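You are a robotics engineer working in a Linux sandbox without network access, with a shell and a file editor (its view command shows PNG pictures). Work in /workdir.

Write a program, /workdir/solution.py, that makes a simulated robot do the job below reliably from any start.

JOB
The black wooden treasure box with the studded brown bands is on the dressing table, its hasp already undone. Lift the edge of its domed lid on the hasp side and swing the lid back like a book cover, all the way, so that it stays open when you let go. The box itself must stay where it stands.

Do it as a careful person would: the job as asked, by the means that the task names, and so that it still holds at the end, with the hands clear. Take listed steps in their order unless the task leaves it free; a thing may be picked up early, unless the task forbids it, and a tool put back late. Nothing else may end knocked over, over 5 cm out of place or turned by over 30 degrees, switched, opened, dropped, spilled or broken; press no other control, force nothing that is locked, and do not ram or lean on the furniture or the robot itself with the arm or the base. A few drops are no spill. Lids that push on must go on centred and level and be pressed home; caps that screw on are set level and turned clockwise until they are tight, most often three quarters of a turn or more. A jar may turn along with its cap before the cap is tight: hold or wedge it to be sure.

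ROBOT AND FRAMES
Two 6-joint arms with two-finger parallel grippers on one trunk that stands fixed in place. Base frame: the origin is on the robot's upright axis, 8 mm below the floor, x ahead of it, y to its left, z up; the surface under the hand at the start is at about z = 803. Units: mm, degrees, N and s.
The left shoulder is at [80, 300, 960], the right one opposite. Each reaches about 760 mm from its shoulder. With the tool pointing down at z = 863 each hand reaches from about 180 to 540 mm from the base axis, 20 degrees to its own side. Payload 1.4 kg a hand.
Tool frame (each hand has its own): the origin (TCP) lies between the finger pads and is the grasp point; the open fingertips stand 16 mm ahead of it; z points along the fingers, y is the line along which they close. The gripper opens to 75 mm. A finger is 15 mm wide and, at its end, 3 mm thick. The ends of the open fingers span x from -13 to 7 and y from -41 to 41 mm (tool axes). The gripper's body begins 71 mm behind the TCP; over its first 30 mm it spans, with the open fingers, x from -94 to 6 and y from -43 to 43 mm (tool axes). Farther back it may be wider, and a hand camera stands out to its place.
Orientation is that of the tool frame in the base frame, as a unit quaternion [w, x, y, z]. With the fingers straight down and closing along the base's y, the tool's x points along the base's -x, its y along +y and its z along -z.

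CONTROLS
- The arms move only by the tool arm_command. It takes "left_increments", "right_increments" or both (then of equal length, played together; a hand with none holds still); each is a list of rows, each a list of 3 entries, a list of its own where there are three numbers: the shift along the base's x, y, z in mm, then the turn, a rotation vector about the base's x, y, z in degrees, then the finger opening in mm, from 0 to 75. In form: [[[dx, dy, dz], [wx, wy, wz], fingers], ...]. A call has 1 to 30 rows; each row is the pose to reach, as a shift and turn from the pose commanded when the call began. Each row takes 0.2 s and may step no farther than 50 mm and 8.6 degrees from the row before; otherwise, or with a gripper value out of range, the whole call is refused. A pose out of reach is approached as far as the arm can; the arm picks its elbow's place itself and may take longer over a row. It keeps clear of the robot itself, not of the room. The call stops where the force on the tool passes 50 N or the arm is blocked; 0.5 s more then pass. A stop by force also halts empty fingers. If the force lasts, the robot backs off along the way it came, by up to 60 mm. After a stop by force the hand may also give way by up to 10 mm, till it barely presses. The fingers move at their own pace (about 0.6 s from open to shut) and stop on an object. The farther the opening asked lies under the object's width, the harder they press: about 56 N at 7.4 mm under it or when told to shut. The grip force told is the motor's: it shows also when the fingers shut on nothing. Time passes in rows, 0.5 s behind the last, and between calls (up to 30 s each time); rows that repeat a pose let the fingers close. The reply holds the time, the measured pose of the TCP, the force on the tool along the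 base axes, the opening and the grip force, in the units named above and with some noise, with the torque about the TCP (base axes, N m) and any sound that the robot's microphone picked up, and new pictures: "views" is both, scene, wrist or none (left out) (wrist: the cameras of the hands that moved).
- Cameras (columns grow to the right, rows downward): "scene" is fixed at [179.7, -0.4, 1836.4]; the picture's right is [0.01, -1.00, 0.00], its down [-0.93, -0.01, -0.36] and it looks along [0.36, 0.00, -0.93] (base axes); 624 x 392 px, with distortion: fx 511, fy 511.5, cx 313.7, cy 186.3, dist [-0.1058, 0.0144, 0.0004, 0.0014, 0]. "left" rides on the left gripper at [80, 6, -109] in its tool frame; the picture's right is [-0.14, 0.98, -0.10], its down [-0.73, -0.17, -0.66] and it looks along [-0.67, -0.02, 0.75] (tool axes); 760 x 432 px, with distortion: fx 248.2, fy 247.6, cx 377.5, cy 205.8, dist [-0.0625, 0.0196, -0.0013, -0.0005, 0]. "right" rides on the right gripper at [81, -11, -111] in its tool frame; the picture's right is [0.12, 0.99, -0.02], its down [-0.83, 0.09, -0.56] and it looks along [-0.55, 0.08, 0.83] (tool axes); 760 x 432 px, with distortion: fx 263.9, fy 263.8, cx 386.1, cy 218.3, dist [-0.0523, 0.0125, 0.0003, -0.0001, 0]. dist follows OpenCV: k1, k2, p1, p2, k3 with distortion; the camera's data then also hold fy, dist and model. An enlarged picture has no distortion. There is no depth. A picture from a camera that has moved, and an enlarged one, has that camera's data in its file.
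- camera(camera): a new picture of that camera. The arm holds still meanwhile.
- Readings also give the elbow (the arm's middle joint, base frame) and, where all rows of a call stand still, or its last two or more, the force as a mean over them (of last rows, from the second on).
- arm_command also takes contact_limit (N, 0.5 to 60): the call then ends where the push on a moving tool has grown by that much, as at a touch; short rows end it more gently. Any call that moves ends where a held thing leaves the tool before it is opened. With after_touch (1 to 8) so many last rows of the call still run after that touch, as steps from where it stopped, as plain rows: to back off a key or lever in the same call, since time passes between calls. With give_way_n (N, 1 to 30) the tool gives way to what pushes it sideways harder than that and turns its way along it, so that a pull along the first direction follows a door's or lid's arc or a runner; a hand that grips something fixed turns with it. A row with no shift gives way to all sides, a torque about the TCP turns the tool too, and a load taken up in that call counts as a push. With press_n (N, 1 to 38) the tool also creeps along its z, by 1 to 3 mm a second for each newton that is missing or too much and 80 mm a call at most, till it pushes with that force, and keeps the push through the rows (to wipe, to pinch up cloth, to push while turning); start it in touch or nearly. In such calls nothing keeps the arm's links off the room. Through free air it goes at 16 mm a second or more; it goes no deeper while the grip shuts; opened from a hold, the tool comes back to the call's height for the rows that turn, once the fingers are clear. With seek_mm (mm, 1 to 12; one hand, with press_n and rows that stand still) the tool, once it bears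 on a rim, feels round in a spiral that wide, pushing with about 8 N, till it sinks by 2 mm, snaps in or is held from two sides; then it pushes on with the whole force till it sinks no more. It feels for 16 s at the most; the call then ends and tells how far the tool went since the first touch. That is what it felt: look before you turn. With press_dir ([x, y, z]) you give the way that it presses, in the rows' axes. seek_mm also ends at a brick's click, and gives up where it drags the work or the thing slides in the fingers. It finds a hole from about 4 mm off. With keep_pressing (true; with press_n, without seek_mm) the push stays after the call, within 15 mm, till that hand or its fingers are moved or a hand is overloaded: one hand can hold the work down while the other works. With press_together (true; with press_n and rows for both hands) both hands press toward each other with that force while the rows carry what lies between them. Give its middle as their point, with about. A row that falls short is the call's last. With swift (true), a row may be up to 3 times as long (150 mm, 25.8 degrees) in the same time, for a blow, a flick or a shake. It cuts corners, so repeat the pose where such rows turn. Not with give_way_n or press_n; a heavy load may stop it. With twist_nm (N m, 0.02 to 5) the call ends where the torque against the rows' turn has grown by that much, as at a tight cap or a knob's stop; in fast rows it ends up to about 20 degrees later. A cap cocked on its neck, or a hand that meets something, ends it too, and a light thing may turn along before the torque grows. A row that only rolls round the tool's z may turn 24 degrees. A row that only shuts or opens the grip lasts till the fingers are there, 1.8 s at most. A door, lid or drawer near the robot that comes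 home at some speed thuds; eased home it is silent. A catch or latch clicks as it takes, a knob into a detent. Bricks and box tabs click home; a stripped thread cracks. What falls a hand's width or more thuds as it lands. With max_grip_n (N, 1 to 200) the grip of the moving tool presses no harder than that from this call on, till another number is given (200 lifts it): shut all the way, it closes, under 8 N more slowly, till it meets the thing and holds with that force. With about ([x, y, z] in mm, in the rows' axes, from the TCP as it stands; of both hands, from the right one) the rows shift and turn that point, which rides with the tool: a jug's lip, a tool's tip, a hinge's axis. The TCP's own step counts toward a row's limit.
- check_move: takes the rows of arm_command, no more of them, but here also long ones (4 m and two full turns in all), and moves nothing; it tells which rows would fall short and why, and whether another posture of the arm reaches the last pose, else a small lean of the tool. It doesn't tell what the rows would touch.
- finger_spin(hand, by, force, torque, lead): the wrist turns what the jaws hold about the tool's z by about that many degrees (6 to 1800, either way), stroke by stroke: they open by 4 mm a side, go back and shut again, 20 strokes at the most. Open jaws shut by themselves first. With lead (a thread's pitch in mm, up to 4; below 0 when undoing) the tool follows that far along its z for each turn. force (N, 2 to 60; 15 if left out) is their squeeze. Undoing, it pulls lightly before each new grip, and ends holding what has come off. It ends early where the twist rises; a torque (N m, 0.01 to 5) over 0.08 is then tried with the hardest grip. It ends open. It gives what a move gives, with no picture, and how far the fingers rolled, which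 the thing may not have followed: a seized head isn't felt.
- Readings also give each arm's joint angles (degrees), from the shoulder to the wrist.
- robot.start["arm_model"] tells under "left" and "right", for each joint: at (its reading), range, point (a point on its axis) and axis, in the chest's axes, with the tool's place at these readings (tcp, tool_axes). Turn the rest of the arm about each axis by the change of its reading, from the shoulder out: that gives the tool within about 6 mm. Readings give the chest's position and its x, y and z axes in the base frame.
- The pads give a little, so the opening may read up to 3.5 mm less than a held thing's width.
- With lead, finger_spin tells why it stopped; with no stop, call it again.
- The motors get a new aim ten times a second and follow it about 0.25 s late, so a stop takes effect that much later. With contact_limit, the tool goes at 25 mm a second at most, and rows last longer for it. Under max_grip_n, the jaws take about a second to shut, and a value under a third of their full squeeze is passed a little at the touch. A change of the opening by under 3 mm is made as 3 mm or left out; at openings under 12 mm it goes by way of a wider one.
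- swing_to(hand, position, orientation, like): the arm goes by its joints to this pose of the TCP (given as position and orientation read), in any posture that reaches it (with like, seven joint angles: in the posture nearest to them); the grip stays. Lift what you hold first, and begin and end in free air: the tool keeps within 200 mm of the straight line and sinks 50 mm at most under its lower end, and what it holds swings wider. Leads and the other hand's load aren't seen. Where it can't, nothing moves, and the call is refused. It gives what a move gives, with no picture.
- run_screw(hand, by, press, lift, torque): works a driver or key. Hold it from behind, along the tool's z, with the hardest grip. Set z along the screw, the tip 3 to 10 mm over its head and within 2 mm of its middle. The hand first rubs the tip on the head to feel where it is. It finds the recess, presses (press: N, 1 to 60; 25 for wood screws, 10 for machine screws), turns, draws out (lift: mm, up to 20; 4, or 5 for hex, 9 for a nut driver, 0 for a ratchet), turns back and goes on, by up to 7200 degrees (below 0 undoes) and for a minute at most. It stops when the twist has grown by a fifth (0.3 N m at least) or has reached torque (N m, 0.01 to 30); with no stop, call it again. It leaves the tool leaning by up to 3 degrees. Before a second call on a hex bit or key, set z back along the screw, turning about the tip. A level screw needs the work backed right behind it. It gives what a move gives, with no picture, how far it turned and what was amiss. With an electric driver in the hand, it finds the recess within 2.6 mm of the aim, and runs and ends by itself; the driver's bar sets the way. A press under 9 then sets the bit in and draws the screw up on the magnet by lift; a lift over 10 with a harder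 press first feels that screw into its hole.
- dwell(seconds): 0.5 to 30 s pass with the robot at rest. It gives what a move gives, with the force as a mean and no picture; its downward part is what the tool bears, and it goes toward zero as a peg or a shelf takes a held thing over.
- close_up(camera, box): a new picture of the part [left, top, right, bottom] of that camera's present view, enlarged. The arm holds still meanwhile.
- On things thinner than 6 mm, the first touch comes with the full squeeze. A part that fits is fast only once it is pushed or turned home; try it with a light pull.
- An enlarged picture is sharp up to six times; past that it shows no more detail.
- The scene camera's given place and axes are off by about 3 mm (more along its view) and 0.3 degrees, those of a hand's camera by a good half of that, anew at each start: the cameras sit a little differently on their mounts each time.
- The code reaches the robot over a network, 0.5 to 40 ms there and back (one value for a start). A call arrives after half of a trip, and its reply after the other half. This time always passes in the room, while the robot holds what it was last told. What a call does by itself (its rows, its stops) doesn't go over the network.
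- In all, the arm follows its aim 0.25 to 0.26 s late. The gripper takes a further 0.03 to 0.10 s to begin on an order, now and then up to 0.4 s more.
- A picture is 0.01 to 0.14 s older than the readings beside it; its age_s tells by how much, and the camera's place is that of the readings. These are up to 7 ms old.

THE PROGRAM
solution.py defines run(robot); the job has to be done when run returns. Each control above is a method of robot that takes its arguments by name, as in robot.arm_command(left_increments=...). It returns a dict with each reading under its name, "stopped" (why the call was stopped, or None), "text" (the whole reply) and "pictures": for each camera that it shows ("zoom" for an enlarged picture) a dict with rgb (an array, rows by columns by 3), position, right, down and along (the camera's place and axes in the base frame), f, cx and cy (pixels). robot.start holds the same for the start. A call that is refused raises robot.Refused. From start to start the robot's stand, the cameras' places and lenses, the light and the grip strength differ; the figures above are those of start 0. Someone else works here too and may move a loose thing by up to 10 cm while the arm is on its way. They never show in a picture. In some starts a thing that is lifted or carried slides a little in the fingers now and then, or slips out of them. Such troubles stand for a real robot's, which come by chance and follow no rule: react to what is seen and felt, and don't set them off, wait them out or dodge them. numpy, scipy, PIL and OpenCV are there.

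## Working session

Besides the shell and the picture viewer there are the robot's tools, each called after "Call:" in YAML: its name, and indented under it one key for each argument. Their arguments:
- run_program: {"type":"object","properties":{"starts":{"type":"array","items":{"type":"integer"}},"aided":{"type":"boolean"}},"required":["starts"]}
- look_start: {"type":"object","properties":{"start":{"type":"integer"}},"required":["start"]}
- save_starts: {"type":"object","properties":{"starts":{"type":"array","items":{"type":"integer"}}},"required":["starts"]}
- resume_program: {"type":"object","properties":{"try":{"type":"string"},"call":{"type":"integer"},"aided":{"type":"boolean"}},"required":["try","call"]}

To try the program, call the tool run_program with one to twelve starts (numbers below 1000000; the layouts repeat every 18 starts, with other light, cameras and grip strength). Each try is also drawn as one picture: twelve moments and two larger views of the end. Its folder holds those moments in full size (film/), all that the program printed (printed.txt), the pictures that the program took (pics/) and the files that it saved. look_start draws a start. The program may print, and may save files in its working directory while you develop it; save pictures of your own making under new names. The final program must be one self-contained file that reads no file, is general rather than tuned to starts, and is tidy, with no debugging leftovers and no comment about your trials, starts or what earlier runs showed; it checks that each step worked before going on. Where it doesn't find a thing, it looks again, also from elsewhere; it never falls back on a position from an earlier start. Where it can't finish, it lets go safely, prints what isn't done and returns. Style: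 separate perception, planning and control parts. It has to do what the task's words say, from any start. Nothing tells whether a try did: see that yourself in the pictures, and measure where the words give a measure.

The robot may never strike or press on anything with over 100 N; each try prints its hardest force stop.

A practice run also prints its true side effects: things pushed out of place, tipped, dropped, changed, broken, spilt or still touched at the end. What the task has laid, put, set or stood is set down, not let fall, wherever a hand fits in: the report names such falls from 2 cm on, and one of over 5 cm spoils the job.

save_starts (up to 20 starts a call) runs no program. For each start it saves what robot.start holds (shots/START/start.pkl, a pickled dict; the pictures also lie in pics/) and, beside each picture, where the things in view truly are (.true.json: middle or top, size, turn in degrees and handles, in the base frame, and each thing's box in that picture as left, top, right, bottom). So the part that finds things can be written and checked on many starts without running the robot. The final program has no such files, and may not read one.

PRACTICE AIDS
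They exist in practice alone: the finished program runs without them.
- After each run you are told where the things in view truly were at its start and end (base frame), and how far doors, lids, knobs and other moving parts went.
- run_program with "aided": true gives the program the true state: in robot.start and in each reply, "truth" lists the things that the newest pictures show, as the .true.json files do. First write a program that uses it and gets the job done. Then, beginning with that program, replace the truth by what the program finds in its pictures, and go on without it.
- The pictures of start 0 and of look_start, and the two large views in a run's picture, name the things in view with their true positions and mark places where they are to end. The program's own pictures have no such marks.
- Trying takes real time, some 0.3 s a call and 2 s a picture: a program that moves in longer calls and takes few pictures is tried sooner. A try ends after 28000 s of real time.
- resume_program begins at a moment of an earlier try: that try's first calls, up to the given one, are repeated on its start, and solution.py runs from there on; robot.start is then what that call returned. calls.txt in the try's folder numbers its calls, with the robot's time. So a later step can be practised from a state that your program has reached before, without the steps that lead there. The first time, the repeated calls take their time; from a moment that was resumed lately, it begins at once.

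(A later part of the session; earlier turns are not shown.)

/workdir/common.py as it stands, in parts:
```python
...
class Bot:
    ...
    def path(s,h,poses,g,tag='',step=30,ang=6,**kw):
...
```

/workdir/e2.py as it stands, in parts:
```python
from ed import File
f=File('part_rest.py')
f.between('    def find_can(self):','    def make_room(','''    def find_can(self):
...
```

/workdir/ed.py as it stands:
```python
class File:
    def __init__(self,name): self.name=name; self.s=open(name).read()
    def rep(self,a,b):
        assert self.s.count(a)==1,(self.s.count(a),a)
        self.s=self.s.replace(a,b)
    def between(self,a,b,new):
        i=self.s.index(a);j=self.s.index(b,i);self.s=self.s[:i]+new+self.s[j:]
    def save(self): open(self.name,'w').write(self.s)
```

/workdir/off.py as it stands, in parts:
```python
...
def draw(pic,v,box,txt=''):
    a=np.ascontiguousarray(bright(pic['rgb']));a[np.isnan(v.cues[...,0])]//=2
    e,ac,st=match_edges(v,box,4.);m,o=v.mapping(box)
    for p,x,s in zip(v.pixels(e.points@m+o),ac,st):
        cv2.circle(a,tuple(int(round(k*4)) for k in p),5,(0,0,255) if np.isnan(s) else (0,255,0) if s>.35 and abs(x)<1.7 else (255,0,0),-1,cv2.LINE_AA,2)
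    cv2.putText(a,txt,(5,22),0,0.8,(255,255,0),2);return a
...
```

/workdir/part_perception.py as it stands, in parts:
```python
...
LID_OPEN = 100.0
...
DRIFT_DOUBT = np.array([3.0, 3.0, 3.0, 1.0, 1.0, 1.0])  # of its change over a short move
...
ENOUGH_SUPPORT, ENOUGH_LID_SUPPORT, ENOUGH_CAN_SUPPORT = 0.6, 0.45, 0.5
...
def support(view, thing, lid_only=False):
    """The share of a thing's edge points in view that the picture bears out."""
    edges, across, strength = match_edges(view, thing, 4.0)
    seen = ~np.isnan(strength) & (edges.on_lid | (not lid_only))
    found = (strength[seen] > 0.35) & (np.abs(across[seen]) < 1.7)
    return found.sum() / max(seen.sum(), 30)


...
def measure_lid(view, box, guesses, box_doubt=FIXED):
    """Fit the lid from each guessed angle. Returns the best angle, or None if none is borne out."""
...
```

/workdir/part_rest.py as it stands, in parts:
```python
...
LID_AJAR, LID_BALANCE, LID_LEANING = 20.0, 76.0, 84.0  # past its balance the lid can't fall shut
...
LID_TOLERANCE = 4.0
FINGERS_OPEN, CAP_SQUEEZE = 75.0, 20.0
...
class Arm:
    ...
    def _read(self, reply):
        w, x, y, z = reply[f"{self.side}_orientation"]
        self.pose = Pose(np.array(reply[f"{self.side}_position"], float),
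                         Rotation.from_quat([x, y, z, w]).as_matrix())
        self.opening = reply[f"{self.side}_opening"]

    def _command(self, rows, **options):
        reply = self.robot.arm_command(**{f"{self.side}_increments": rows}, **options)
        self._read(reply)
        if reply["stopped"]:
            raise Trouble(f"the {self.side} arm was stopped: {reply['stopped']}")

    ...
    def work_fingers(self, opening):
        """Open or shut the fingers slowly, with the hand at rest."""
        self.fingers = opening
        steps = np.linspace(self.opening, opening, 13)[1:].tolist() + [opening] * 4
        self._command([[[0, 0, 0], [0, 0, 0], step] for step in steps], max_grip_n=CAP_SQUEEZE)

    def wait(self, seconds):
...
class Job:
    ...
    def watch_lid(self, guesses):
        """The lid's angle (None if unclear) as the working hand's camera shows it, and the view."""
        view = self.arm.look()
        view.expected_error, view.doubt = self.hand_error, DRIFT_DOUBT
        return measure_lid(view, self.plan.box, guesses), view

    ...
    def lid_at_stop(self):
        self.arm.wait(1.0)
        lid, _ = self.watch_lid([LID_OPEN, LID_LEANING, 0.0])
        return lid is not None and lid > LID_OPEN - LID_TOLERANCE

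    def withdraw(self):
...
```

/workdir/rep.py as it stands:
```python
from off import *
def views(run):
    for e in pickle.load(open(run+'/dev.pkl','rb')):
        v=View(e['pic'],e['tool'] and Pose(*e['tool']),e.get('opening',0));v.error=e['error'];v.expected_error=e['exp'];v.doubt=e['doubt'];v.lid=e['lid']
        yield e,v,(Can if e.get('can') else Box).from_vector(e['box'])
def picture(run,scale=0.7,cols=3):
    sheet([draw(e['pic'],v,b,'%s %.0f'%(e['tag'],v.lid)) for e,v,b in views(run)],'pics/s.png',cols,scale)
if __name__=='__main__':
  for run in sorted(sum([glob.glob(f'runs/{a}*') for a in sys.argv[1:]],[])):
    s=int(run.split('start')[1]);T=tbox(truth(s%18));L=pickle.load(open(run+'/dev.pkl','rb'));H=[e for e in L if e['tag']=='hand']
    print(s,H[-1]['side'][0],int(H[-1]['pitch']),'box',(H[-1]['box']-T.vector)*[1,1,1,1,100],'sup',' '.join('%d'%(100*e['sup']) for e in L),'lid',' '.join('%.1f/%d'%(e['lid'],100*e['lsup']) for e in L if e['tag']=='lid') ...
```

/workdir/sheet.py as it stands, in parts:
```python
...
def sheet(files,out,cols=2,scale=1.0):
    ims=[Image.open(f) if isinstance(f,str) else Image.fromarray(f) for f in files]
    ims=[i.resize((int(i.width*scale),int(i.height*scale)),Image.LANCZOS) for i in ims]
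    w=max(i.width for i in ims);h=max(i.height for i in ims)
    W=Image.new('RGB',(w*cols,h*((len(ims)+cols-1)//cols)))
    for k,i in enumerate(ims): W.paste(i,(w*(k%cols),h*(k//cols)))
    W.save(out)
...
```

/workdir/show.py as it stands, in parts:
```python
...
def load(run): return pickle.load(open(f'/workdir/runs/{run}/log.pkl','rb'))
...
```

Call:
run_program:
  starts: [234,236,239,240,242,244,249]

```text
start 234: the program ran to its end; ended at 142 s after 125 calls; force stops 0; side effects: none; picture: runs/022_start234/film.png
truly, at the start (base frame, mm): treasure box lid middle [570.0, 71.0, 910.0], turned to -0.0 degrees (shut 0.0, open 100.0); charging cable plug middle [469.0, -511.0, 807.0], turned 109.0 degrees; no smoking sign middle [547.0, -469.0, 804.0], turned -91.0 degrees; treasure box hasp middle [488.0, 66.0, 904.0], turned to 100.0 degrees (shut 0.0, open 100.0); speaker power button middle [585.0, 466.0, 845.0], slid to -0.0 (shut 0.0, open 2.0); white charging cable middle [510.0, -528.0, 807.0]; portable radio speaker middle [612.0, 454.0, 823.0], turned -82.0 degrees; no entry sign middle [571.0, -503.0, 805.0], turned -93.0 degrees; treasure box middle [565.0, 71.0, 846.0], turned -86.0 degrees; dry shampoo can cap middle [677.0, -212.0, 905.0], turned -83.0 degrees; dry shampoo can middle [677.0, -212.0, 849.0], turned -83.0 degrees; charging cable plug middle [532.0, -556.0, 809.0], turned -99.0 degrees; lilac liner brush middle [692.0, 271.0, 910.0], turned -171.0 degrees; mascara cap middle [694.0, -410.0, 886.0], turned -136.0 degrees; silver mascara middle [694.0, -410.0, 853.0], turned -136.0 degrees; square perfume bottle middle [710.0, 352.0, 946.0], turned -81.0 degrees
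truly, at the end (base frame, mm): treasure box lid middle [659.0, 76.0, 942.0], turned to 100.0 degrees (shut 0.0, open 100.0); charging cable plug middle [469.0, -511.0, 807.0], turned 109.0 degrees; speaker play button middle [589.0, 437.0, 845.0], slid to -0.0 (shut 0.0, open 2.0); no smoking sign middle [547.0, -469.0, 804.0], turned -91.0 degrees; white charging cable middle [510.0, -528.0, 807.0]; speaker power button middle [585.0, 466.0, 845.0], slid to -0.0 (shut 0.0, open 2.0); portable radio speaker middle [612.0, 454.0, 823.0], turned -82.0 degrees; charging cable plug middle [532.0, -556.0, 809.0], turned -99.0 degrees; no entry sign middle [571.0, -503.0, 805.0], turned -93.0 degrees; treasure box middle [565.0, 70.0, 846.0], turned -86.0 degrees; lilac liner brush middle [692.0, 271.0, 910.0], turned -171.0 degrees; dry shampoo can cap middle [677.0, -212.0, 905.0], turned -83.0 degrees; square perfume bottle cap middle [710.0, 352.0, 992.0], turned -81.0 degrees; square perfume bottle middle [710.0, 352.0, 946.0], turned -81.0 degrees; mascara cap middle [694.0, -410.0, 886.0], turned -136.0 degrees; dry shampoo can middle [677.0, -212.0, 849.0], turned -83.0 degrees
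truly, parts that move: treasure box lid turns from 0 (shut) to 100 (open) degrees: -0 at the start, -0 to 100 on the way, 100 at the end; treasure box hasp turns from 0 (shut) to 100 (open) degrees: 100 at the start, 100 to 100 on the way, 100 at the end; speaker power button slides from 0 (shut) to 2 (open) mm: -0 at the start, -0 to -0 on the way, -0 at the end; curler handle turns from 0 (shut) to 15 (open) degrees: -0 at the start, -0 to -0 on the way, -0 at the end; wide table drawer slides from 0 (shut) to 295 (open) mm: -0 at the start, -0 to -0 on the way, -0 at the end; speaker play button slides from 0 (shut) to 2 (open) mm: -0 at the start, -0 to -0 on the way, -0 at the end; lotion pump slides from 0 (shut) to 9 (open) mm: -0 at the start, -0 to -0 on the way, -0 at the end; peach perfume bottle spray button slides from 0 (shut) to 4 (open) mm: -0 at the start, -0 to -0 on the way, -0 at the end
can [705.2 114.6 803. ] room 5.2
can [715.5 113.8 802.4] room 15.7
The lid is open all the way and the hands are clear.

start 236: the program ran to its end; ended at 200 s after 171 calls; force stops 0; side effects: none; picture: runs/022_start236/film.png
truly, at the start (base frame, mm): treasure box lid middle [534.0, 47.0, 929.0], turned to -0.0 degrees (shut 0.0, open 100.0); mascara cap middle [517.0, -463.0, 824.0], turned -86.0 degrees; no smoking sign middle [447.0, -493.0, 812.0], turned -98.0 degrees; silver mascara middle [547.0, -459.0, 823.0], turned -86.0 degrees; speaker play button middle [597.0, 413.0, 854.0], slid to -0.0 (shut 0.0, open 2.0); charging cable plug middle [364.0, -526.0, 816.0], turned 102.0 degrees; dry shampoo can middle [616.0, -204.0, 857.0], turned -159.0 degrees; dry shampoo can cap middle [616.0, -204.0, 915.0], turned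 -159.0 degrees; speaker power button middle [596.0, 442.0, 854.0], slid to -0.0 (shut 0.0, open 2.0); no entry sign middle [467.0, -530.0, 813.0], turned -100.0 degrees; treasure box hasp middle [444.0, 52.0, 922.0], turned to 100.0 degrees (shut 0.0, open 100.0); white charging cable middle [403.0, -548.0, 815.0]; portable radio speaker middle [622.0, 428.0, 832.0], turned -89.0 degrees; curler handle middle [638.0, -423.0, 923.0], turned to -0.0 degrees (shut 0.0, open 15.0); charging cable plug middle [422.0, -578.0, 817.0], turned -106.0 degrees; eyelash curler middle [646.0, -436.0, 935.0], turned -141.0 degrees
truly, at the end (base frame, mm): treasure box lid middle [634.0, 42.0, 964.0], turned to 100.0 degrees (shut 0.0, open 100.0); charging cable plug middle [364.0, -526.0, 816.0], turned 102.0 degrees; no smoking sign middle [447.0, -493.0, 812.0], turned -98.0 degrees; mascara cap middle [517.0, -463.0, 824.0], turned -86.0 degrees; white charging cable middle [403.0, -548.0, 815.0]; no entry sign middle [467.0, -530.0, 813.0], turned -100.0 degrees; silver mascara middle [547.0, -459.0, 823.0], turned -86.0 degrees; charging cable plug middle [422.0, -578.0, 817.0], turned -106.0 degrees; speaker play button middle [597.0, 413.0, 854.0], slid to -0.0 (shut 0.0, open 2.0); dry shampoo can cap middle [616.0, -204.0, 915.0], turned -159.0 degrees; speaker power button middle [596.0, 442.0, 854.0], slid to -0.0 (shut 0.0, open 2.0); curler handle middle [638.0, -423.0, 923.0], turned to -0.0 degrees (shut 0.0, open 15.0); dry shampoo can middle [616.0, -204.0, 857.0], turned -159.0 degrees; eyelash curler middle [646.0, -436.0, 935.0], turned -141.0 degrees; portable radio speaker middle [622.0, 428.0, 832.0], turned -89.0 degrees; setting spray middle [682.0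, -351.0, 972.0], turned -136.0 degrees
truly, parts that move: treasure box lid turns from 0 (shut) to 100 (open) degrees: -0 at the start, -0 to 100 on the way, 100 at the end; speaker play button slides from 0 (shut) to 2 (open) mm: -0 at the start, -0 to -0 on the way, -0 at the end; speaker power button slides from 0 (shut) to 2 (open) mm: -0 at the start, -0 to -0 on the way, -0 at the end; treasure box hasp turns from 0 (shut) to 100 (open) degrees: 100 at the start, 100 to 100 on the way, 100 at the end; curler handle turns from 0 (shut) to 15 (open) degrees: -0 at the start, -0 to -0 on the way, -0 at the end; lotion pump slides from 0 (shut) to 10 (open) mm: -0 at the start, -0 to -0 on the way, -0 at the end; peach perfume bottle spray button slides from 0 (shut) to 4 (open) mm: -0 at the start, -0 to -0 on the way, -0 at the end; deodorant spray button slides from 0 (shut) to 3 (open) mm: -0 at the start, -0 to -0 on the way, -0 at the end
can [662.4  37.5 805.8] room -25.0
Attempt 1: the left arm was stopped: stopped in row 1 (left hand): the held thing left the tool; the commanded pose is now the measured one.
can [676.8  24.6 805.3] room -10.3
can [700.7  30.2 805.7] room 13.2
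The lid is open all the way and the hands are clear.

start 239: the program ran to its end; ended at 132 s after 112 calls; force stops 0; side effects: none; picture: runs/022_start239/film.png
truly, at the start (base frame, mm): treasure box lid middle [588.0, -54.0, 806.0], turned to -0.0 degrees (shut 0.0, open 100.0); treasure box hasp middle [514.0, -58.0, 800.0], turned to 100.0 degrees (shut 0.0, open 100.0); treasure box middle [584.0, -54.0, 747.0], turned -87.0 degrees; green mousse can cap middle [705.0, -24.0, 905.0], turned -118.0 degrees
truly, at the end (base frame, mm): treasure box lid middle [668.0, -50.0, 835.0], turned to 100.0 degrees (shut 0.0, open 100.0); speaker power button middle [604.0, 294.0, 746.0], slid to -0.0 (shut 0.0, open 1.0); speaker play button middle [608.0, 268.0, 746.0], slid to -0.0 (shut 0.0, open 1.0); portable radio speaker middle [628.0, 284.0, 727.0], turned -83.0 degrees; charging cable plug middle [494.0, -566.0, 713.0], turned 108.0 degrees; pink body mist cap middle [720.0, 236.0, 899.0], turned -60.0 degrees
truly, parts that move: treasure box lid turns from 0 (shut) to 100 (open) degrees: -0 at the start, -0 to 100 on the way, 100 at the end; treasure box hasp turns from 0 (shut) to 100 (open) degrees: 100 at the start, 100 to 100 on the way, 100 at the end; speaker power button slides from 0 (shut) to 1 (open) mm: -0 at the start, -0 to -0 on the way, -0 at the end; speaker play button slides from 0 (shut) to 1 (open) mm: -0 at the start, -0 to -0 on the way, -0 at the end; wide table drawer slides from 0 (shut) to 260 (open) mm: 0 at the start, 0 to 0 on the way, 0 at the end; deodorant spray button slides from 0 (shut) to 3 (open) mm: -0 at the start, -0 to -0 on the way, -0 at the end; lotion pump slides from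 0 (shut) to 8 (open) mm: -0 at the start, -0 to -0 on the way, -0 at the end; peach perfume bottle spray button slides from 0 (shut) to 4 (open) mm: -0 at the start, -0 to -0 on the way, -0 at the end
can [703.4 -22.9 700.7] room -5.6
can [724.2 -19.9 700.7] room 17.1
The lid is open all the way and the hands are clear.

start 240: the program ran to its end; ended at 140 s after 124 calls; force stops 0; side effects: none; picture: runs/022_start240/film.png
truly, at the start (base frame, mm): treasure box lid middle [588.0, -77.0, 816.0], turned to -0.0 degrees (shut 0.0, open 100.0); treasure box hasp middle [509.0, -71.0, 811.0], turned to 100.0 degrees (shut 0.0, open 100.0); treasure box middle [583.0, -77.0, 755.0], turned -94.0 degrees; green mousse can cap middle [700.0, -77.0, 914.0], turned -82.0 degrees; dry shampoo can cap middle [643.0, -338.0, 806.0], turned -139.0 degrees
truly, at the end (base frame, mm): treasure box lid middle [675.0, -83.0, 847.0], turned to 100.0 degrees (shut 0.0, open 100.0); dry shampoo can cap middle [643.0, -338.0, 806.0], turned -139.0 degrees; charging cable plug middle [429.0, -581.0, 718.0], turned 101.0 degrees; roll-on cap middle [660.0, -271.0, 793.0], turned -82.0 degrees; no smoking sign middle [503.0, -554.0, 715.0], turned -99.0 degrees; dry shampoo can middle [643.0, -338.0, 755.0], turned -139.0 degrees; speaker power button middle [648.0, 272.0, 752.0], slid to -0.0 (shut 0.0, open 1.0); speaker play button middle [648.0, 245.0, 752.0], slid to -0.0 (shut 0.0, open 1.0); white charging cable middle [463.0, -602.0, 718.0]; setting spray cap middle [713.0, -432.0, 915.0], turned -136.0 degrees; mascara cap middle [570.0, -547.0, 725.0], turned -63.0 degrees; roll-on deodorant middle [660.0, -271.0, 758.0], turned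 -82.0 degrees; no entry sign middle [520.0, -587.0, 716.0], turned -101.0 degrees
truly, parts that move: treasure box lid turns from 0 (shut) to 100 (open) degrees: -0 at the start, -0 to 100 on the way, 100 at the end; treasure box hasp turns from 0 (shut) to 100 (open) degrees: 100 at the start, 100 to 100 on the way, 100 at the end; speaker power button slides from 0 (shut) to 1 (open) mm: -0 at the start, -0 to -0 on the way, -0 at the end; speaker play button slides from 0 (shut) to 1 (open) mm: -0 at the start, -0 to -0 on the way, -0 at the end; wide table drawer slides from 0 (shut) to 264 (open) mm: -0 at the start, -0 to -0 on the way, -0 at the end; deodorant spray button slides from 0 (shut) to 3 (open) mm: -0 at the start, -0 to -0 on the way, -0 at the end; lotion pump slides from 0 (shut) to 8 (open) mm: -0 at the start, -0 to -0 on the way, -0 at the end; peach perfume bottle spray button slides from 0 (shut) to 4 (open) mm: -0 at the start, -0 to -0 on the way, -0 at the end
can [705.1 -73.1 717.6] room -19.9
can [743.  -74.2 716.2] room 18.0
The lid is open all the way and the hands are clear.

start 242: the program ran to its end; ended at 146 s after 131 calls; force stops 0; side effects: none; picture: runs/022_start242/film.png
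truly, at the start (base frame, mm): treasure box lid middle [497.0, 69.0, 920.0], turned to -0.0 degrees (shut 0.0, open 100.0); speaker play button middle [520.0, 437.0, 848.0], slid to -0.0 (shut 0.0, open 2.0); mascara cap middle [533.0, -436.0, 818.0], turned -81.0 degrees; no smoking sign middle [468.0, -475.0, 806.0], turned -92.0 degrees; speaker power button middle [516.0, 466.0, 848.0], slid to -0.0 (shut 0.0, open 2.0); portable radio speaker middle [543.0, 455.0, 826.0], turned -83.0 degrees; charging cable plug middle [390.0, -516.0, 810.0], turned 108.0 degrees; lilac liner brush middle [622.0, 269.0, 913.0], turned -171.0 degrees; no entry sign middle [492.0, -510.0, 808.0], turned -94.0 degrees; treasure box hasp middle [410.0, 64.0, 913.0], turned to 100.0 degrees (shut 0.0, open 100.0); dry shampoo can cap middle [608.0, -188.0, 908.0], turned -124.0 degrees; dry shampoo can middle [608.0, -188.0, 851.0], turned -124.0 degrees; white charging cable middle [431.0, -534.0, 809.0]; square perfume bottle middle [641.0, 350.0, 949.0], turned -82.0 degrees; treasure box middle [492.0, 68.0, 851.0], turned -87.0 degrees; square perfume bottle cap middle [641.0, 350.0, 996.0], turned -82.0 degrees
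truly, at the end (base frame, mm): treasure box lid middle [591.0, 74.0, 953.0], turned to 100.0 degrees (shut 0.0, open 100.0); charging cable plug middle [390.0, -516.0, 810.0], turned 108.0 degrees; speaker play button middle [520.0, 437.0, 848.0], slid to -0.0 (shut 0.0, open 2.0); no smoking sign middle [468.0, -475.0, 806.0], turned -92.0 degrees; mascara cap middle [533.0, -436.0, 818.0], turned -81.0 degrees; speaker power button middle [516.0, 466.0, 848.0], slid to -0.0 (shut 0.0, open 2.0); white charging cable middle [431.0, -534.0, 809.0]; portable radio speaker middle [543.0, 455.0, 826.0], turned -83.0 degrees; no entry sign middle [492.0, -510.0, 808.0], turned -94.0 degrees; lilac liner brush middle [622.0, 269.0, 913.0], turned -171.0 degrees; charging cable plug middle [453.0, -562.0, 811.0], turned -100.0 degrees; silver mascara middle [563.0, -430.0, 817.0], turned -81.0 degrees; dry shampoo can cap middle [608.0, -188.0, 908.0], turned -124.0 degrees; square perfume bottle cap middle [641.0, 350.0, 996.0], turned -82.0 degrees; square perfume bottle middle [641.0, 350.0, 949.0], turned -82.0 degrees; treasure box middle [492.0, 68.0, 851.0], turned -87.0 degrees
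truly, parts that move: treasure box lid turns from 0 (shut) to 100 (open) degrees: -0 at the start, -0 to 100 on the way, 100 at the end; speaker play button slides from 0 (shut) to 2 (open) mm: -0 at the start, -0 to -0 on the way, -0 at the end; speaker power button slides from 0 (shut) to 2 (open) mm: -0 at the start, -0 to -0 on the way, -0 at the end; treasure box hasp turns from 0 (shut) to 100 (open) degrees: 100 at the start, 100 to 100 on the way, 100 at the end; curler handle turns from 0 (shut) to 15 (open) degrees: -0 at the start, -0 to -0 on the way, -0 at the end; lotion pump slides from 0 (shut) to 10 (open) mm: -0 at the start, -0 to -0 on the way, -0 at the end; peach perfume bottle spray button slides from 0 (shut) to 4 (open) mm: -0 at the start, -0 to -0 on the way, -0 at the end; drop-shaped perfume bottle spray button slides from 0 (shut) to 4 (open) mm: -0 at the start, -0 to -0 on the way, -0 at the end
can [644.8 100.8 808. ] room -1.0
can [660.8  99.4 808. ] room 15.4
The lid is open all the way and the hands are clear.

start 244: the program ran to its end; ended at 136 s after 126 calls; force stops 0; side effects: none; picture: runs/022_start244/film.png
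truly, at the start (base frame, mm): treasure box lid middle [478.0, 93.0, 920.0], turned to -0.0 degrees (shut 0.0, open 100.0); no smoking sign middle [438.0, -458.0, 803.0], turned -93.0 degrees; speaker play button middle [508.0, 466.0, 846.0], slid to -0.0 (shut 0.0, open 2.0); treasure box hasp middle [388.0, 90.0, 913.0], turned to 100.0 degrees (shut 0.0, open 100.0); lilac liner brush middle [609.0, 294.0, 912.0], turned -172.0 degrees; mascara cap middle [590.0, -402.0, 881.0], turned -138.0 degrees; charging cable plug middle [358.0, -498.0, 807.0], turned 107.0 degrees; no entry sign middle [462.0, -494.0, 805.0], turned -95.0 degrees; treasure box middle [473.0, 93.0, 849.0], turned -88.0 degrees; speaker power button middle [505.0, 496.0, 846.0], slid to -0.0 (shut 0.0, open 2.0); white charging cable middle [399.0, -517.0, 806.0]; portable radio speaker middle [533.0, 484.0, 823.0], turned -84.0 degrees; square perfume bottle middle [630.0, 376.0, 949.0], turned -83.0 degrees; charging cable plug middle [421.0, -546.0, 809.0], turned -101.0 degrees; dry shampoo can cap middle [615.0, -157.0, 907.0], turned -126.0 degrees; curler handle middle [649.0, -366.0, 916.0], turned to -0.0 degrees (shut 0.0, open 15.0)
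truly, at the end (base frame, mm): treasure box lid middle [580.0, 97.0, 955.0], turned to 100.0 degrees (shut 0.0, open 100.0); charging cable plug middle [358.0, -498.0, 807.0], turned 107.0 degrees; no smoking sign middle [438.0, -458.0, 803.0], turned -93.0 degrees; white charging cable middle [399.0, -517.0, 806.0]; speaker play button middle [508.0, 466.0, 846.0], slid to -0.0 (shut 0.0, open 2.0); no entry sign middle [462.0, -494.0, 805.0], turned -95.0 degrees; speaker power button middle [505.0, 496.0, 846.0], slid to -0.0 (shut 0.0, open 2.0); mascara cap middle [590.0, -402.0, 881.0], turned -138.0 degrees; charging cable plug middle [421.0, -546.0, 809.0], turned -101.0 degrees; lilac liner brush middle [609.0, 294.0, 912.0], turned -172.0 degrees; treasure box middle [478.0, 94.0, 849.0], turned -88.0 degrees; portable radio speaker middle [533.0, 484.0, 823.0], turned -84.0 degrees; square perfume bottle cap middle [630.0, 376.0, 996.0], turned -83.0 degrees; silver mascara middle [590.0, -402.0, 849.0], turned -138.0 degrees; square perfume bottle middle [630.0, 376.0, 949.0], turned -83.0 degrees; pink body mist cap middle [638.0, 426.0, 1023.0], turned -61.0 degrees
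truly, parts that move: treasure box lid turns from 0 (shut) to 100 (open) degrees: -0 at the start, -0 to 100 on the way, 100 at the end; speaker play button slides from 0 (shut) to 2 (open) mm: -0 at the start, -0 to -0 on the way, -0 at the end; treasure box hasp turns from 0 (shut) to 100 (open) degrees: 100 at the start, 100 to 100 on the way, 100 at the end; speaker power button slides from 0 (shut) to 2 (open) mm: -0 at the start, -0 to -0 on the way, -0 at the end; curler handle turns from 0 (shut) to 15 (open) degrees: -0 at the start, -0 to -0 on the way, -0 at the end; lotion pump slides from 0 (shut) to 10 (open) mm: -0 at the start, -0 to -0 on the way, -0 at the end; peach perfume bottle spray button slides from 0 (shut) to 4 (open) mm: -0 at the start, -0 to -0 on the way, -0 at the end; drop-shaped perfume bottle spray button slides from 0 (shut) to 4 (open) mm: -0 at the start, -0 to -0 on the way, -0 at the end
can [632.8 117.3 806.2] room 1.5
can [648.9 116.7 806.3] room 17.8
The lid is open all the way and the hands are clear.

start 249: the program ran to its end; ended at 68 s after 63 calls; force stops 0; side effects: none; picture: runs/022_start249/film.png
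truly, at the start (base frame, mm): treasure box lid middle [547.0, -31.0, 928.0], turned to -0.0 degrees (shut 0.0, open 100.0); dry shampoo can middle [607.0, -279.0, 856.0], turned -138.0 degrees; dry shampoo can cap middle [607.0, -279.0, 913.0], turned -138.0 degrees; speaker play button middle [631.0, 332.0, 853.0], slid to -0.0 (shut 0.0, open 2.0); speaker power button middle [633.0, 361.0, 853.0], slid to -0.0 (shut 0.0, open 2.0); portable radio speaker middle [658.0, 345.0, 830.0], turned -93.0 degrees; wide table drawer middle [523.0, -130.0, 717.0], slid to 0.0 (shut 0.0, open 300.0); no smoking sign middle [426.0, -568.0, 810.0], turned -102.0 degrees; treasure box hasp middle [456.0, -21.0, 922.0], turned to 100.0 degrees (shut 0.0, open 100.0); roll-on cap middle [690.0, -255.0, 899.0], turned -155.0 degrees; roll-on deodorant middle [690.0, -255.0, 859.0], turned -155.0 degrees; silver mascara middle [584.0, -536.0, 857.0], turned -147.0 degrees; mascara cap middle [584.0, -536.0, 889.0], turned -147.0 degrees; treasure box middle [541.0, -31.0, 857.0], turned -97.0 degrees; powder jar middle [693.0, -377.0, 928.0], turned -97.0 degrees; small face mist middle [705.0, -312.0, 860.0], turned -132.0 degrees
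truly, at the end (base frame, mm): treasure box lid middle [643.0, -42.0, 964.0], turned to 100.0 degrees (shut 0.0, open 100.0); dry shampoo can cap middle [607.0, -279.0, 913.0], turned -138.0 degrees; charging cable plug middle [340.0, -596.0, 814.0], turned 98.0 degrees; no smoking sign middle [426.0, -568.0, 810.0], turned -102.0 degrees; dry shampoo can middle [607.0, -279.0, 856.0], turned -138.0 degrees; speaker play button middle [631.0, 332.0, 853.0], slid to -0.0 (shut 0.0, open 2.0); speaker power button middle [633.0, 361.0, 853.0], slid to -0.0 (shut 0.0, open 2.0); white charging cable middle [378.0, -621.0, 813.0]; mascara cap middle [584.0, -536.0, 889.0], turned -147.0 degrees; no entry sign middle [444.0, -607.0, 812.0], turned -104.0 degrees; silver mascara middle [584.0, -536.0, 857.0], turned -147.0 degrees; portable radio speaker middle [658.0, 345.0, 830.0], turned -93.0 degrees; charging cable plug middle [395.0, -652.0, 815.0], turned -109.0 degrees; setting spray middle [670.0, -440.0, 971.0], turned -139.0 degrees; setting spray cap middle [670.0, -440.0, 1038.0], turned -139.0 degrees; powder jar lid middle [693.0, -377.0, 941.0], turned -97.0 degrees
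truly, parts that move: treasure box lid turns from 0 (shut) to 100 (open) degrees: -0 at the start, -0 to 100 on the way, 100 at the end; speaker play button slides from 0 (shut) to 2 (open) mm: -0 at the start, -0 to -0 on the way, -0 at the end; speaker power button slides from 0 (shut) to 2 (open) mm: -0 at the start, -0 to -0 on the way, -0 at the end; wide table drawer slides from 0 (shut) to 300 (open) mm: 0 at the start, 0 to 0 on the way, 0 at the end; treasure box hasp turns from 0 (shut) to 100 (open) degrees: 100 at the start, 100 to 100 on the way, 100 at the end; lotion pump slides from 0 (shut) to 10 (open) mm: -0 at the start, -0 to -0 on the way, -0 at the end; peach perfume bottle spray button slides from 0 (shut) to 4 (open) mm: -0 at the start, -0 to -0 on the way, -0 at the end; curler handle turns from 0 (shut) to 15 (open) degrees: -0 at the start, -0 to -0 on the way, -0 at the end
can [714.8 -36.  804.7] room 12.0
The lid is open all the way and the hands are clear.
```

View /workdir/runs/022_start236/film.png

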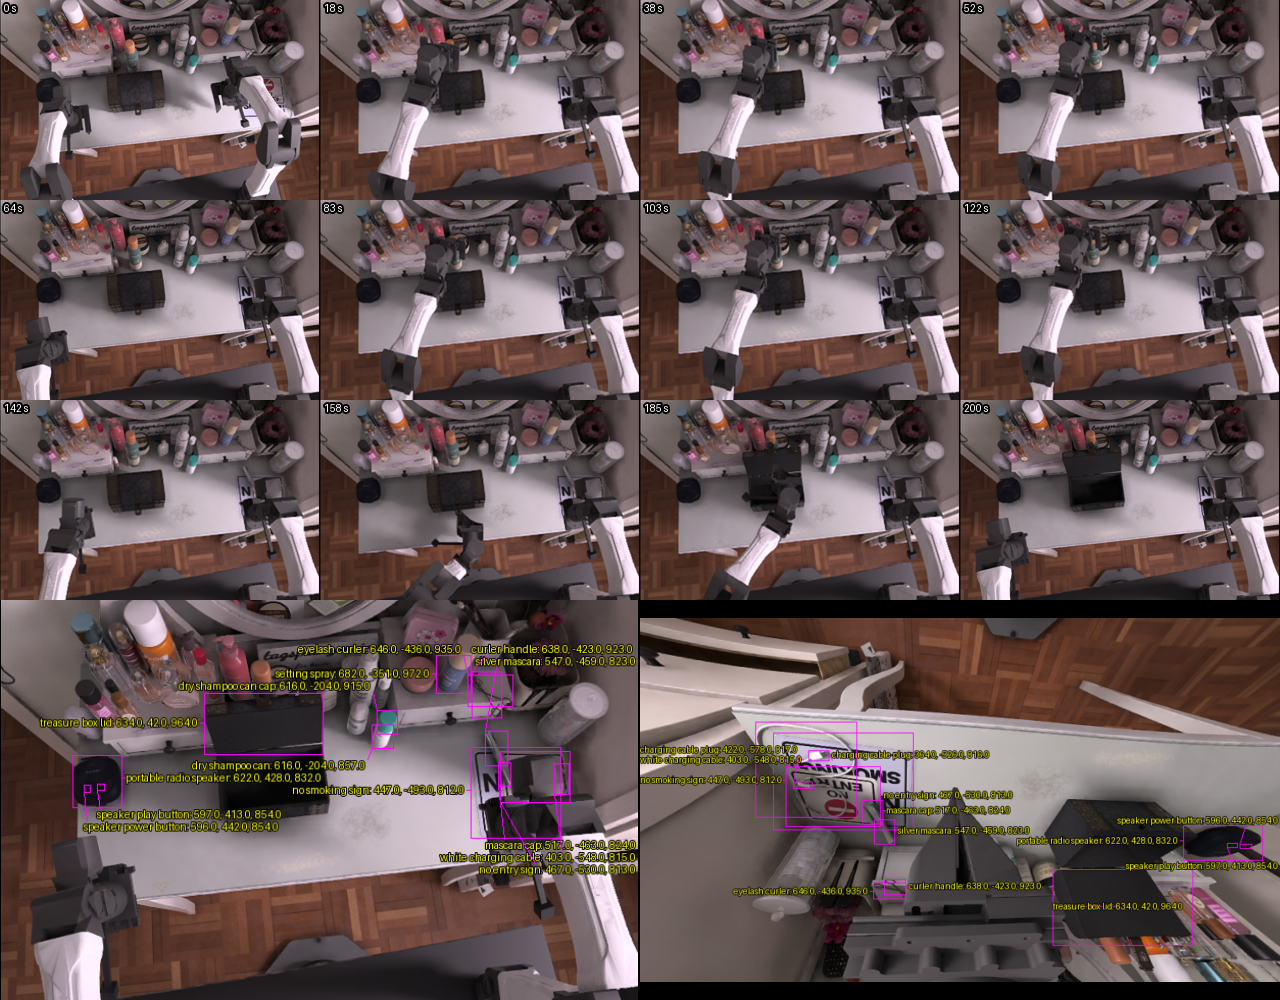

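```bash
cd /workdir && python3 rep.py 022; cat mv3.py; sed -n 1,75p runs/022_start236/calls.txt | cut -c1-170
```

```text
234 l 14 box [-5.  -1.3 -1.3 -0.2  0. ] sup 94 90 86 88 94 98 91 91 83 85 84 96 92 96 lid 0.0/63 19.5/92 100.4/91 99.7/94 d [-4  3  0] [ 4 -1 -2] [-3  1  3] [-4  2  3] [-4  2  0] [-3  1  1] [-4 -1  1] [-4 -1 -1] [-4 -2  0]
236 l 14 box [ 4.7 -6.7 -6.7 -0.1  1.7] sup 88 87 82 93 95 86 87 88 83 93 95 87 88 80 95 95 99 96 93 lid -0.1/88 0.1/91 20.3/97 101.4/93 99.6/86 d [-2  0  0] [ 2 -6 -2] [-3 -5 -2] [-2  0  0] [ 4 -7 -3] [-1 -5 -3] [-2  0  0] [-5  2  1] [-5  0  0] [-5 -2 -1] [-6 -5  1]
239 r 14 box [  1.2   2.2 -12.   -0.3   0.9] sup 92 93 83 94 97 94 95 89 92 95 99 98 91 lid 0.1/92 21.8/96 99.7/98 99.4/80 d [-5  0 -1] [-4  2  2] [-8  1  5] [-6  0 -1] [-10  -4   2] [-11  -1   1] [-11   0   0] [-11   4   0]
240 r 14 box [1.9 5.8 6.  0.1 0.1] sup 82 86 88 88 90 83 83 76 84 83 82 85 91 lid 0.1/82 19.8/80 103.9/78 100.1/91 d [ 3 -1  0] [10 -2 -9] [ 9 -1 -4] [ 4 -2  0] [11 -4 -3] [ 9 -2 -4] [ 8  0 -4] [ 7  2 -5]
242 l 14 box [ 2.4 -3.4  0.1 -0.2  0.7] sup 94 87 91 97 90 93 89 86 92 95 95 76 86 94 lid 0.3/92 21.1/87 -25.6/61 -4.3/86 100.3/91 d [6 1 0] [ 5 -2  1] [ 4 -3  2] [6 1 0] [5 0 2] [ 3 -3  1] [ 3 -3 -1] [ 8 -4 -4] [ 5 -2  1]
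244 l 14 box [ 2.4 -0.6  0.8 -0.   0.5] sup 88 90 97 93 100 100 86 89 89 96 92 99 92 92 lid 0.1/87 20.7/97 99.3/87 100.1/95 d [4 5 1] [ 8  4 -8] [ 5  0 -4] [ 5 -1 -3] [4 5 1] [6 4 2] [5 2 1] [ 3  3 -1] [-3 -6 -3]
249 r 14 box [ 4.7 -1.4 -5.7 -0.1  1.1] sup 87 93 72 90 92 98 89 95 lid 0.1/85 20.6/95 101.0/83 99.9/91 d [0 1 0] [-3  1  1] [-3  2  2] [-3  1  2] [-1  0  6]
from rep import *
for run in sorted(sum([glob.glob(f'runs/{a}*') for a in sys.argv[1:]],[])):
    M=pickle.load(open(run+'/moves.pkl','rb'));L=pickle.load(open(run+'/dev.pkl','rb'))
    e=[e for e in L if e['tag']=='lid' and e['guesses']==[0.]][-1];b=Box.from_vector(e['box'])
    i0=int(np.argmin([np.linalg.norm(m[2]-e['tool'][0]) for m in M]));out=[]
    for m in M[i0:]:
        l=b.local(Pose(m[2],m[3]).tip+e['error'][:3])-HINGE;r=np.hypot(l[0],l[2])-138.6;a=np.degrees(np.arctan2(l[2],-l[0]))-5.2
        if r>17 and a>60: break
        out.append('%.0f:%+.0f'%(a,r))
    print(run,*out)
1 1.9 s arm_command
2 3.9 s arm_command
3 3.9 s camera
4 10.5 s close_up
5 10.6 s check_move
6 12.1 s arm_command
7 13.1 s dwell
8 13.1 s camera
9 14.4 s check_move
10 17.6 s arm_command
11 18.6 s dwell
12 18.7 s camera
13 19.4 s check_move
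14 19.4 s check_move
15 19.4 s check_move
16 19.4 s check_move
17 19.5 s check_move
18 20.4 s arm_command
19 21.1 s arm_command
20 21.8 s arm_command
21 24.1 s arm_command
22 25.1 s arm_command
23 26.1 s dwell
24 26.1 s camera
25 32.1 s arm_command
26 32.1 s camera
27 33.2 s arm_command
28 34.4 s arm_command
29 35.5 s arm_command
30 36.6 s arm_command
31 37.7 s arm_command
32 38.8 s arm_command
33 40.0 s arm_command
34 41.1 s arm_command
35 42.0 s arm_command
36 43.0 s arm_command
37 43.9 s arm_command
38 44.8 s arm_command
39 45.8 s arm_command
40 46.7 s arm_command
41 47.5 s arm_command
42 47.5 s camera
43 51.9 s arm_command
44 51.9 s camera
45 53.8 s arm_command
46 54.5 s arm_command
47 60.1 s arm_command
48 61.9 s arm_command
49 61.9 s camera
50 61.9 s close_up
51 63.1 s arm_command
52 63.9 s arm_command
53 63.9 s camera
54 70.2 s close_up
55 70.3 s check_move
56 72.0 s arm_command
57 73.0 s dwell
58 73.0 s camera
59 74.3 s check_move
60 77.6 s arm_command
61 78.6 s dwell
62 78.6 s camera
63 79.3 s check_move
64 79.3 s check_move
65 79.4 s check_move
66 79.4 s check_move
67 79.4 s check_move
68 80.3 s arm_command
69 81.0 s arm_command
70 83.4 s arm_command
71 84.4 s arm_command
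72 85.4 s dwell
73 85.4 s camera
74 91.4 s arm_command
75 91.4 s camera
```

```bash
cd /workdir && python3 - <<'EOF'
from rep import *
V=[x for x in views('runs/022_start242') if x[0]['tag']=='lid']
sheet([draw(e['pic'],v,b,'%s %.0f'%(e['tag'],v.lid)) for e,v,b in V[1:]],'pics/s.png',2,0.9)
for e,v,b in V[2:4]:
    for g in (100,84,0):
        r=measure_lid(v,b,[g]);print(g,r,'%.1f'%v.lid,'lid sup %.2f all %.2f'%(support(v,b,True),support(v,b)),v.error-v.expected_error)
EOF
```

```text
100 101.05052829011886 101.1 lid sup 0.66 all 0.62 [ 0.8 -2.1 -0.7 -1.3  0.5 -0.6]
84 100.31207691580234 100.3 lid sup 0.65 all 0.62 [ 0.4 -2.1 -0.7 -1.3  0.4 -0.5]
0 -25.643681280915587 -25.6 lid sup 0.61 all 0.77 [ 4.9 -1.4 -4.3 -1.2  2.2 -0. ]
100 102.48821042907889 102.5 lid sup 0.83 all 0.83 [-0.4 -3.9 -1.7 -0.8 -0.1  0.2]
84 101.46109296802683 101.5 lid sup 0.80 all 0.80 [-1.2 -3.8 -1.4 -0.8 -0.2  0.4]
0 -4.34883916364589 -4.3 lid sup 0.87 all 0.87 [ 1.9  0.2  0.7 -0.2 -0.3  0.6]
```

View /workdir/pics/s.png

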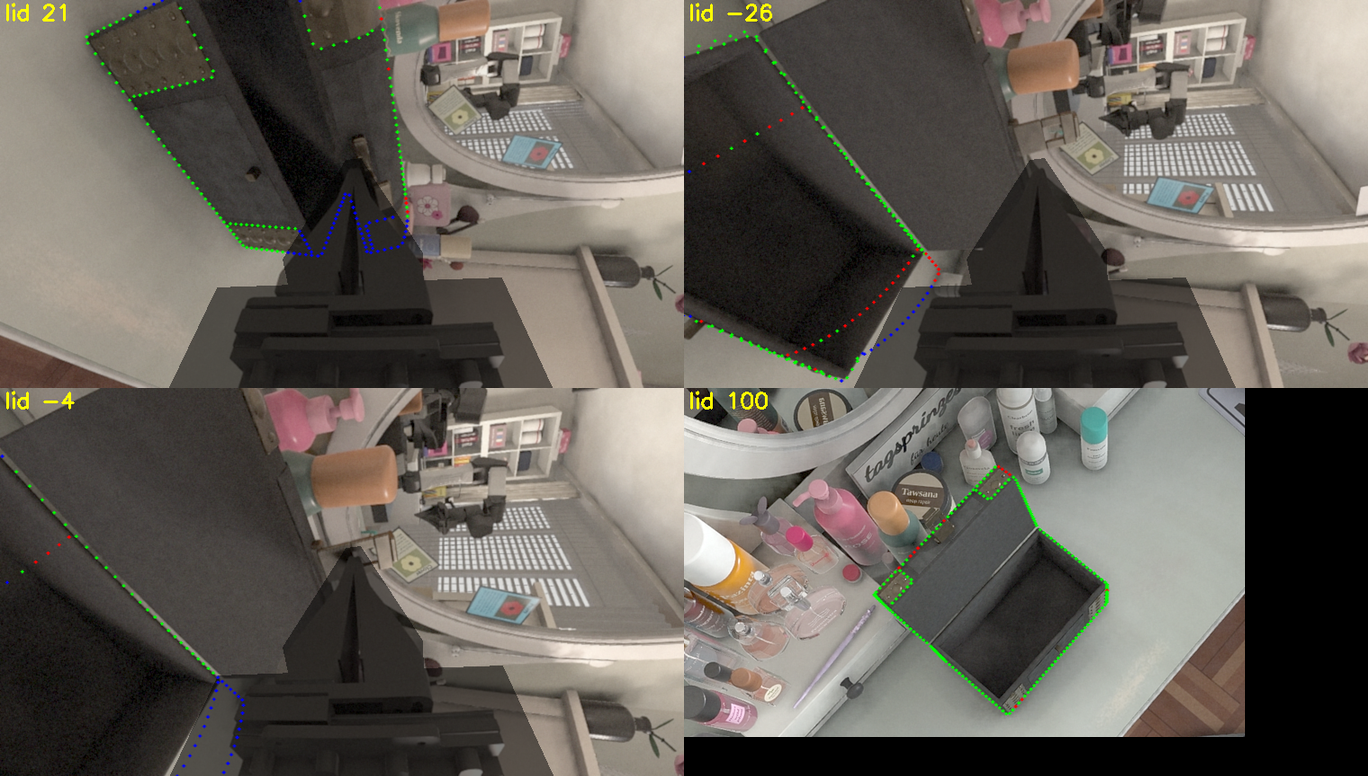

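```bash
cd /workdir && python3 - <<'EOF'
from rep import *
for run in sorted(glob.glob('runs/02[12]_*')):
    box=None;out=[]
    for e,v,b in views(run):
        if e['tag']=='hand': box=b
        if e['tag']=='cap':
            v.expected_error,v.doubt=e['error'],DRIFT_DOUBT
            r=measure_lid(v,box,[100,84]);out.append('%.0f/%.2f'%(v.lid,support(v,box,True)))
    print(run,*out)
EOF
```

```text
Traceback (most recent call last):
  File "<stdin>", line 4, in <module>
  File "/workdir/rep.py", line 3, in views
    for e in pickle.load(open(run+'/dev.pkl','rb')):
                         ~~~~^^^^^^^^^^^^^^^^^^^^^
FileNotFoundError: [Errno 2] No such file or directory: 'runs/021_start203/dev.pkl'
```

```bash
cd /workdir && python3 - <<'EOF'
from rep import *
for run in sorted(glob.glob('runs/022_*')+glob.glob('runs/013_*')):
    box=None;out=[]
    for e,v,b in views(run):
        if e['tag']=='hand': box=b
        if e['tag']=='cap':
            v.expected_error,v.doubt=e['error'],DRIFT_DOUBT
            r=measure_lid(v,box,[100,84]);out.append('%.0f/%.2f'%(v.lid,support(v,box,True)))
    print(run,*out)
EOF
```

```text
runs/013_start200 86/0.30 85/0.36
runs/013_start201 85/0.40 95/0.46
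runs/013_start202 107/0.34 81/0.40
runs/013_start203 82/0.38 89/0.47
runs/013_start204 92/0.26 80/0.28 80/0.33
runs/013_start209 86/0.45 101/0.28
runs/013_start215
runs/013_start218 61/0.43 100/0.52
runs/022_start234 92/0.38 98/0.58 99/0.46
runs/022_start236 68/0.34 103/0.36 77/0.39 106/0.34
runs/022_start239 73/0.37 99/0.51
runs/022_start240 85/0.29 87/0.45
runs/022_start242 84/0.34 93/0.60
runs/022_start244 84/0.36 80/0.27 101/0.29
runs/022_start249
```

```bash
cd /workdir && python3 - <<'EOF'
from rep import *
from collections import defaultdict
D=defaultdict(list)
for run in sorted(glob.glob('runs/0*')):
    if not os.path.exists(run+'/dev.pkl') or run<'runs/008': continue
    try: L=pickle.load(open(run+'/dev.pkl','rb'))
    except Exception: continue
    for e in L:
        if e['tag']=='lid': D[('hand' if e['tool'] else 'scene',tuple(e['guesses']))].append((round(e['lsup'],2),round(e['lid']),run[5:]))
for k,v in D.items(): print(k,len(v),[(float(a),b,c) for a,b,c in sorted(v)[:7]])
EOF
```

```text
('hand', (0.0,)) 42 [(0.61, 0, '013_start204'), (0.62, 0, '015_start204'), (0.64, 0, '022_start234'), (0.67, 0, '013_start203'), (0.69, 0, '012_start140'), (0.69, 0, '013_start204'), (0.69, 0, '015_start204')]
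('hand', (20.0, 0.0)) 39 [(0.53, 20, '013_start204'), (0.54, 21, '015_start204'), (0.6, 21, '013_start203'), (0.67, 21, '009_start120'), (0.67, 23, '013_start209'), (0.7, 22, '014_start209'), (0.72, 20, '012_start140')]
('hand', (100.0, 84.0, 0.0)) 41 [(0.57, 103, '015_start204'), (0.61, -26, '022_start242'), (0.68, 97, '008_start2'), (0.7, 100, '009_start111'), (0.77, 100, '009_start114'), (0.77, 103, '013_start204'), (0.78, 101, '015_start209')]
('scene', (100.0, 84.0, 0.0)) 50 [(0.71, 95, '013_start215'), (0.71, 95, '013_start215'), (0.71, 95, '013_start215'), (0.71, 95, '013_start215'), (0.72, 95, '013_start215'), (0.73, 89, '009_start112'), (0.73, 89, '009_start112')]
```

```bash
cd /workdir && cat > e3.py <<'EOF'
from ed import File
f=File('part_rest.py')
f.rep('''        lid, _ = self.watch_lid([LID_OPEN, LID_LEANING, 0.0])
        return lid is not None and lid > LID_OPEN - LID_TOLERANCE
''','''        _, view = self.watch_lid([LID_OPEN, LID_LEANING])
        well_seen = support(view, self.plan.box, lid_only=True) >= ENOUGH_SUPPORT
        return well_seen and view.lid > LID_OPEN - LID_TOLERANCE
''')
f.rep('''        steps = np.linspace(self.opening, opening, 13)[1:].tolist() + [opening] * 4
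        self._command([[[0, 0, 0], [0, 0, 0], step] for step in steps], max_grip_n=CAP_SQUEEZE)
''','''        widths = np.linspace(self.opening, opening, 13)[1:].tolist() + [opening] * 4
        self._command([[[0, 0, 0], [0, 0, 0], width] for width in widths], max_grip_n=CAP_SQUEEZE)
''')
f.rep('''        self.opening = reply[f"{self.side}_opening"]
''','''        self.opening = float(np.clip(reply[f"{self.side}_opening"], 0.0, FINGERS_OPEN))
''')
f.save()
EOF
python3 e3.py && cat part_perception.py part_rest.py > solution.py && python3 -c "import solution" && (python3 -m pyflakes solution.py 2>&1 | head); awk 'length>110{print FNR": "length}' solution.py; grep -n "print\|open(\|pickle\|truth" solution.py; cp solution.py old/solution_023.py; md5sum solution.py
```

```text
python3.13: No module named pyflakes
746:        self.confirm_open(seen_open)
970:    def confirm_open(self, seen_open):
984:            print("The lid is open all the way and the hands are clear.")
987:            print(f"Attempt {attempt + 1}: {trouble}.")
991:            print(f"The hand could not get clear: {trouble}.")
993:    print("Not done: the lid of the treasure box is not seen open all the way.")
2bf8aa3236efc50a1c4b8c0480001d52  solution.py
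```

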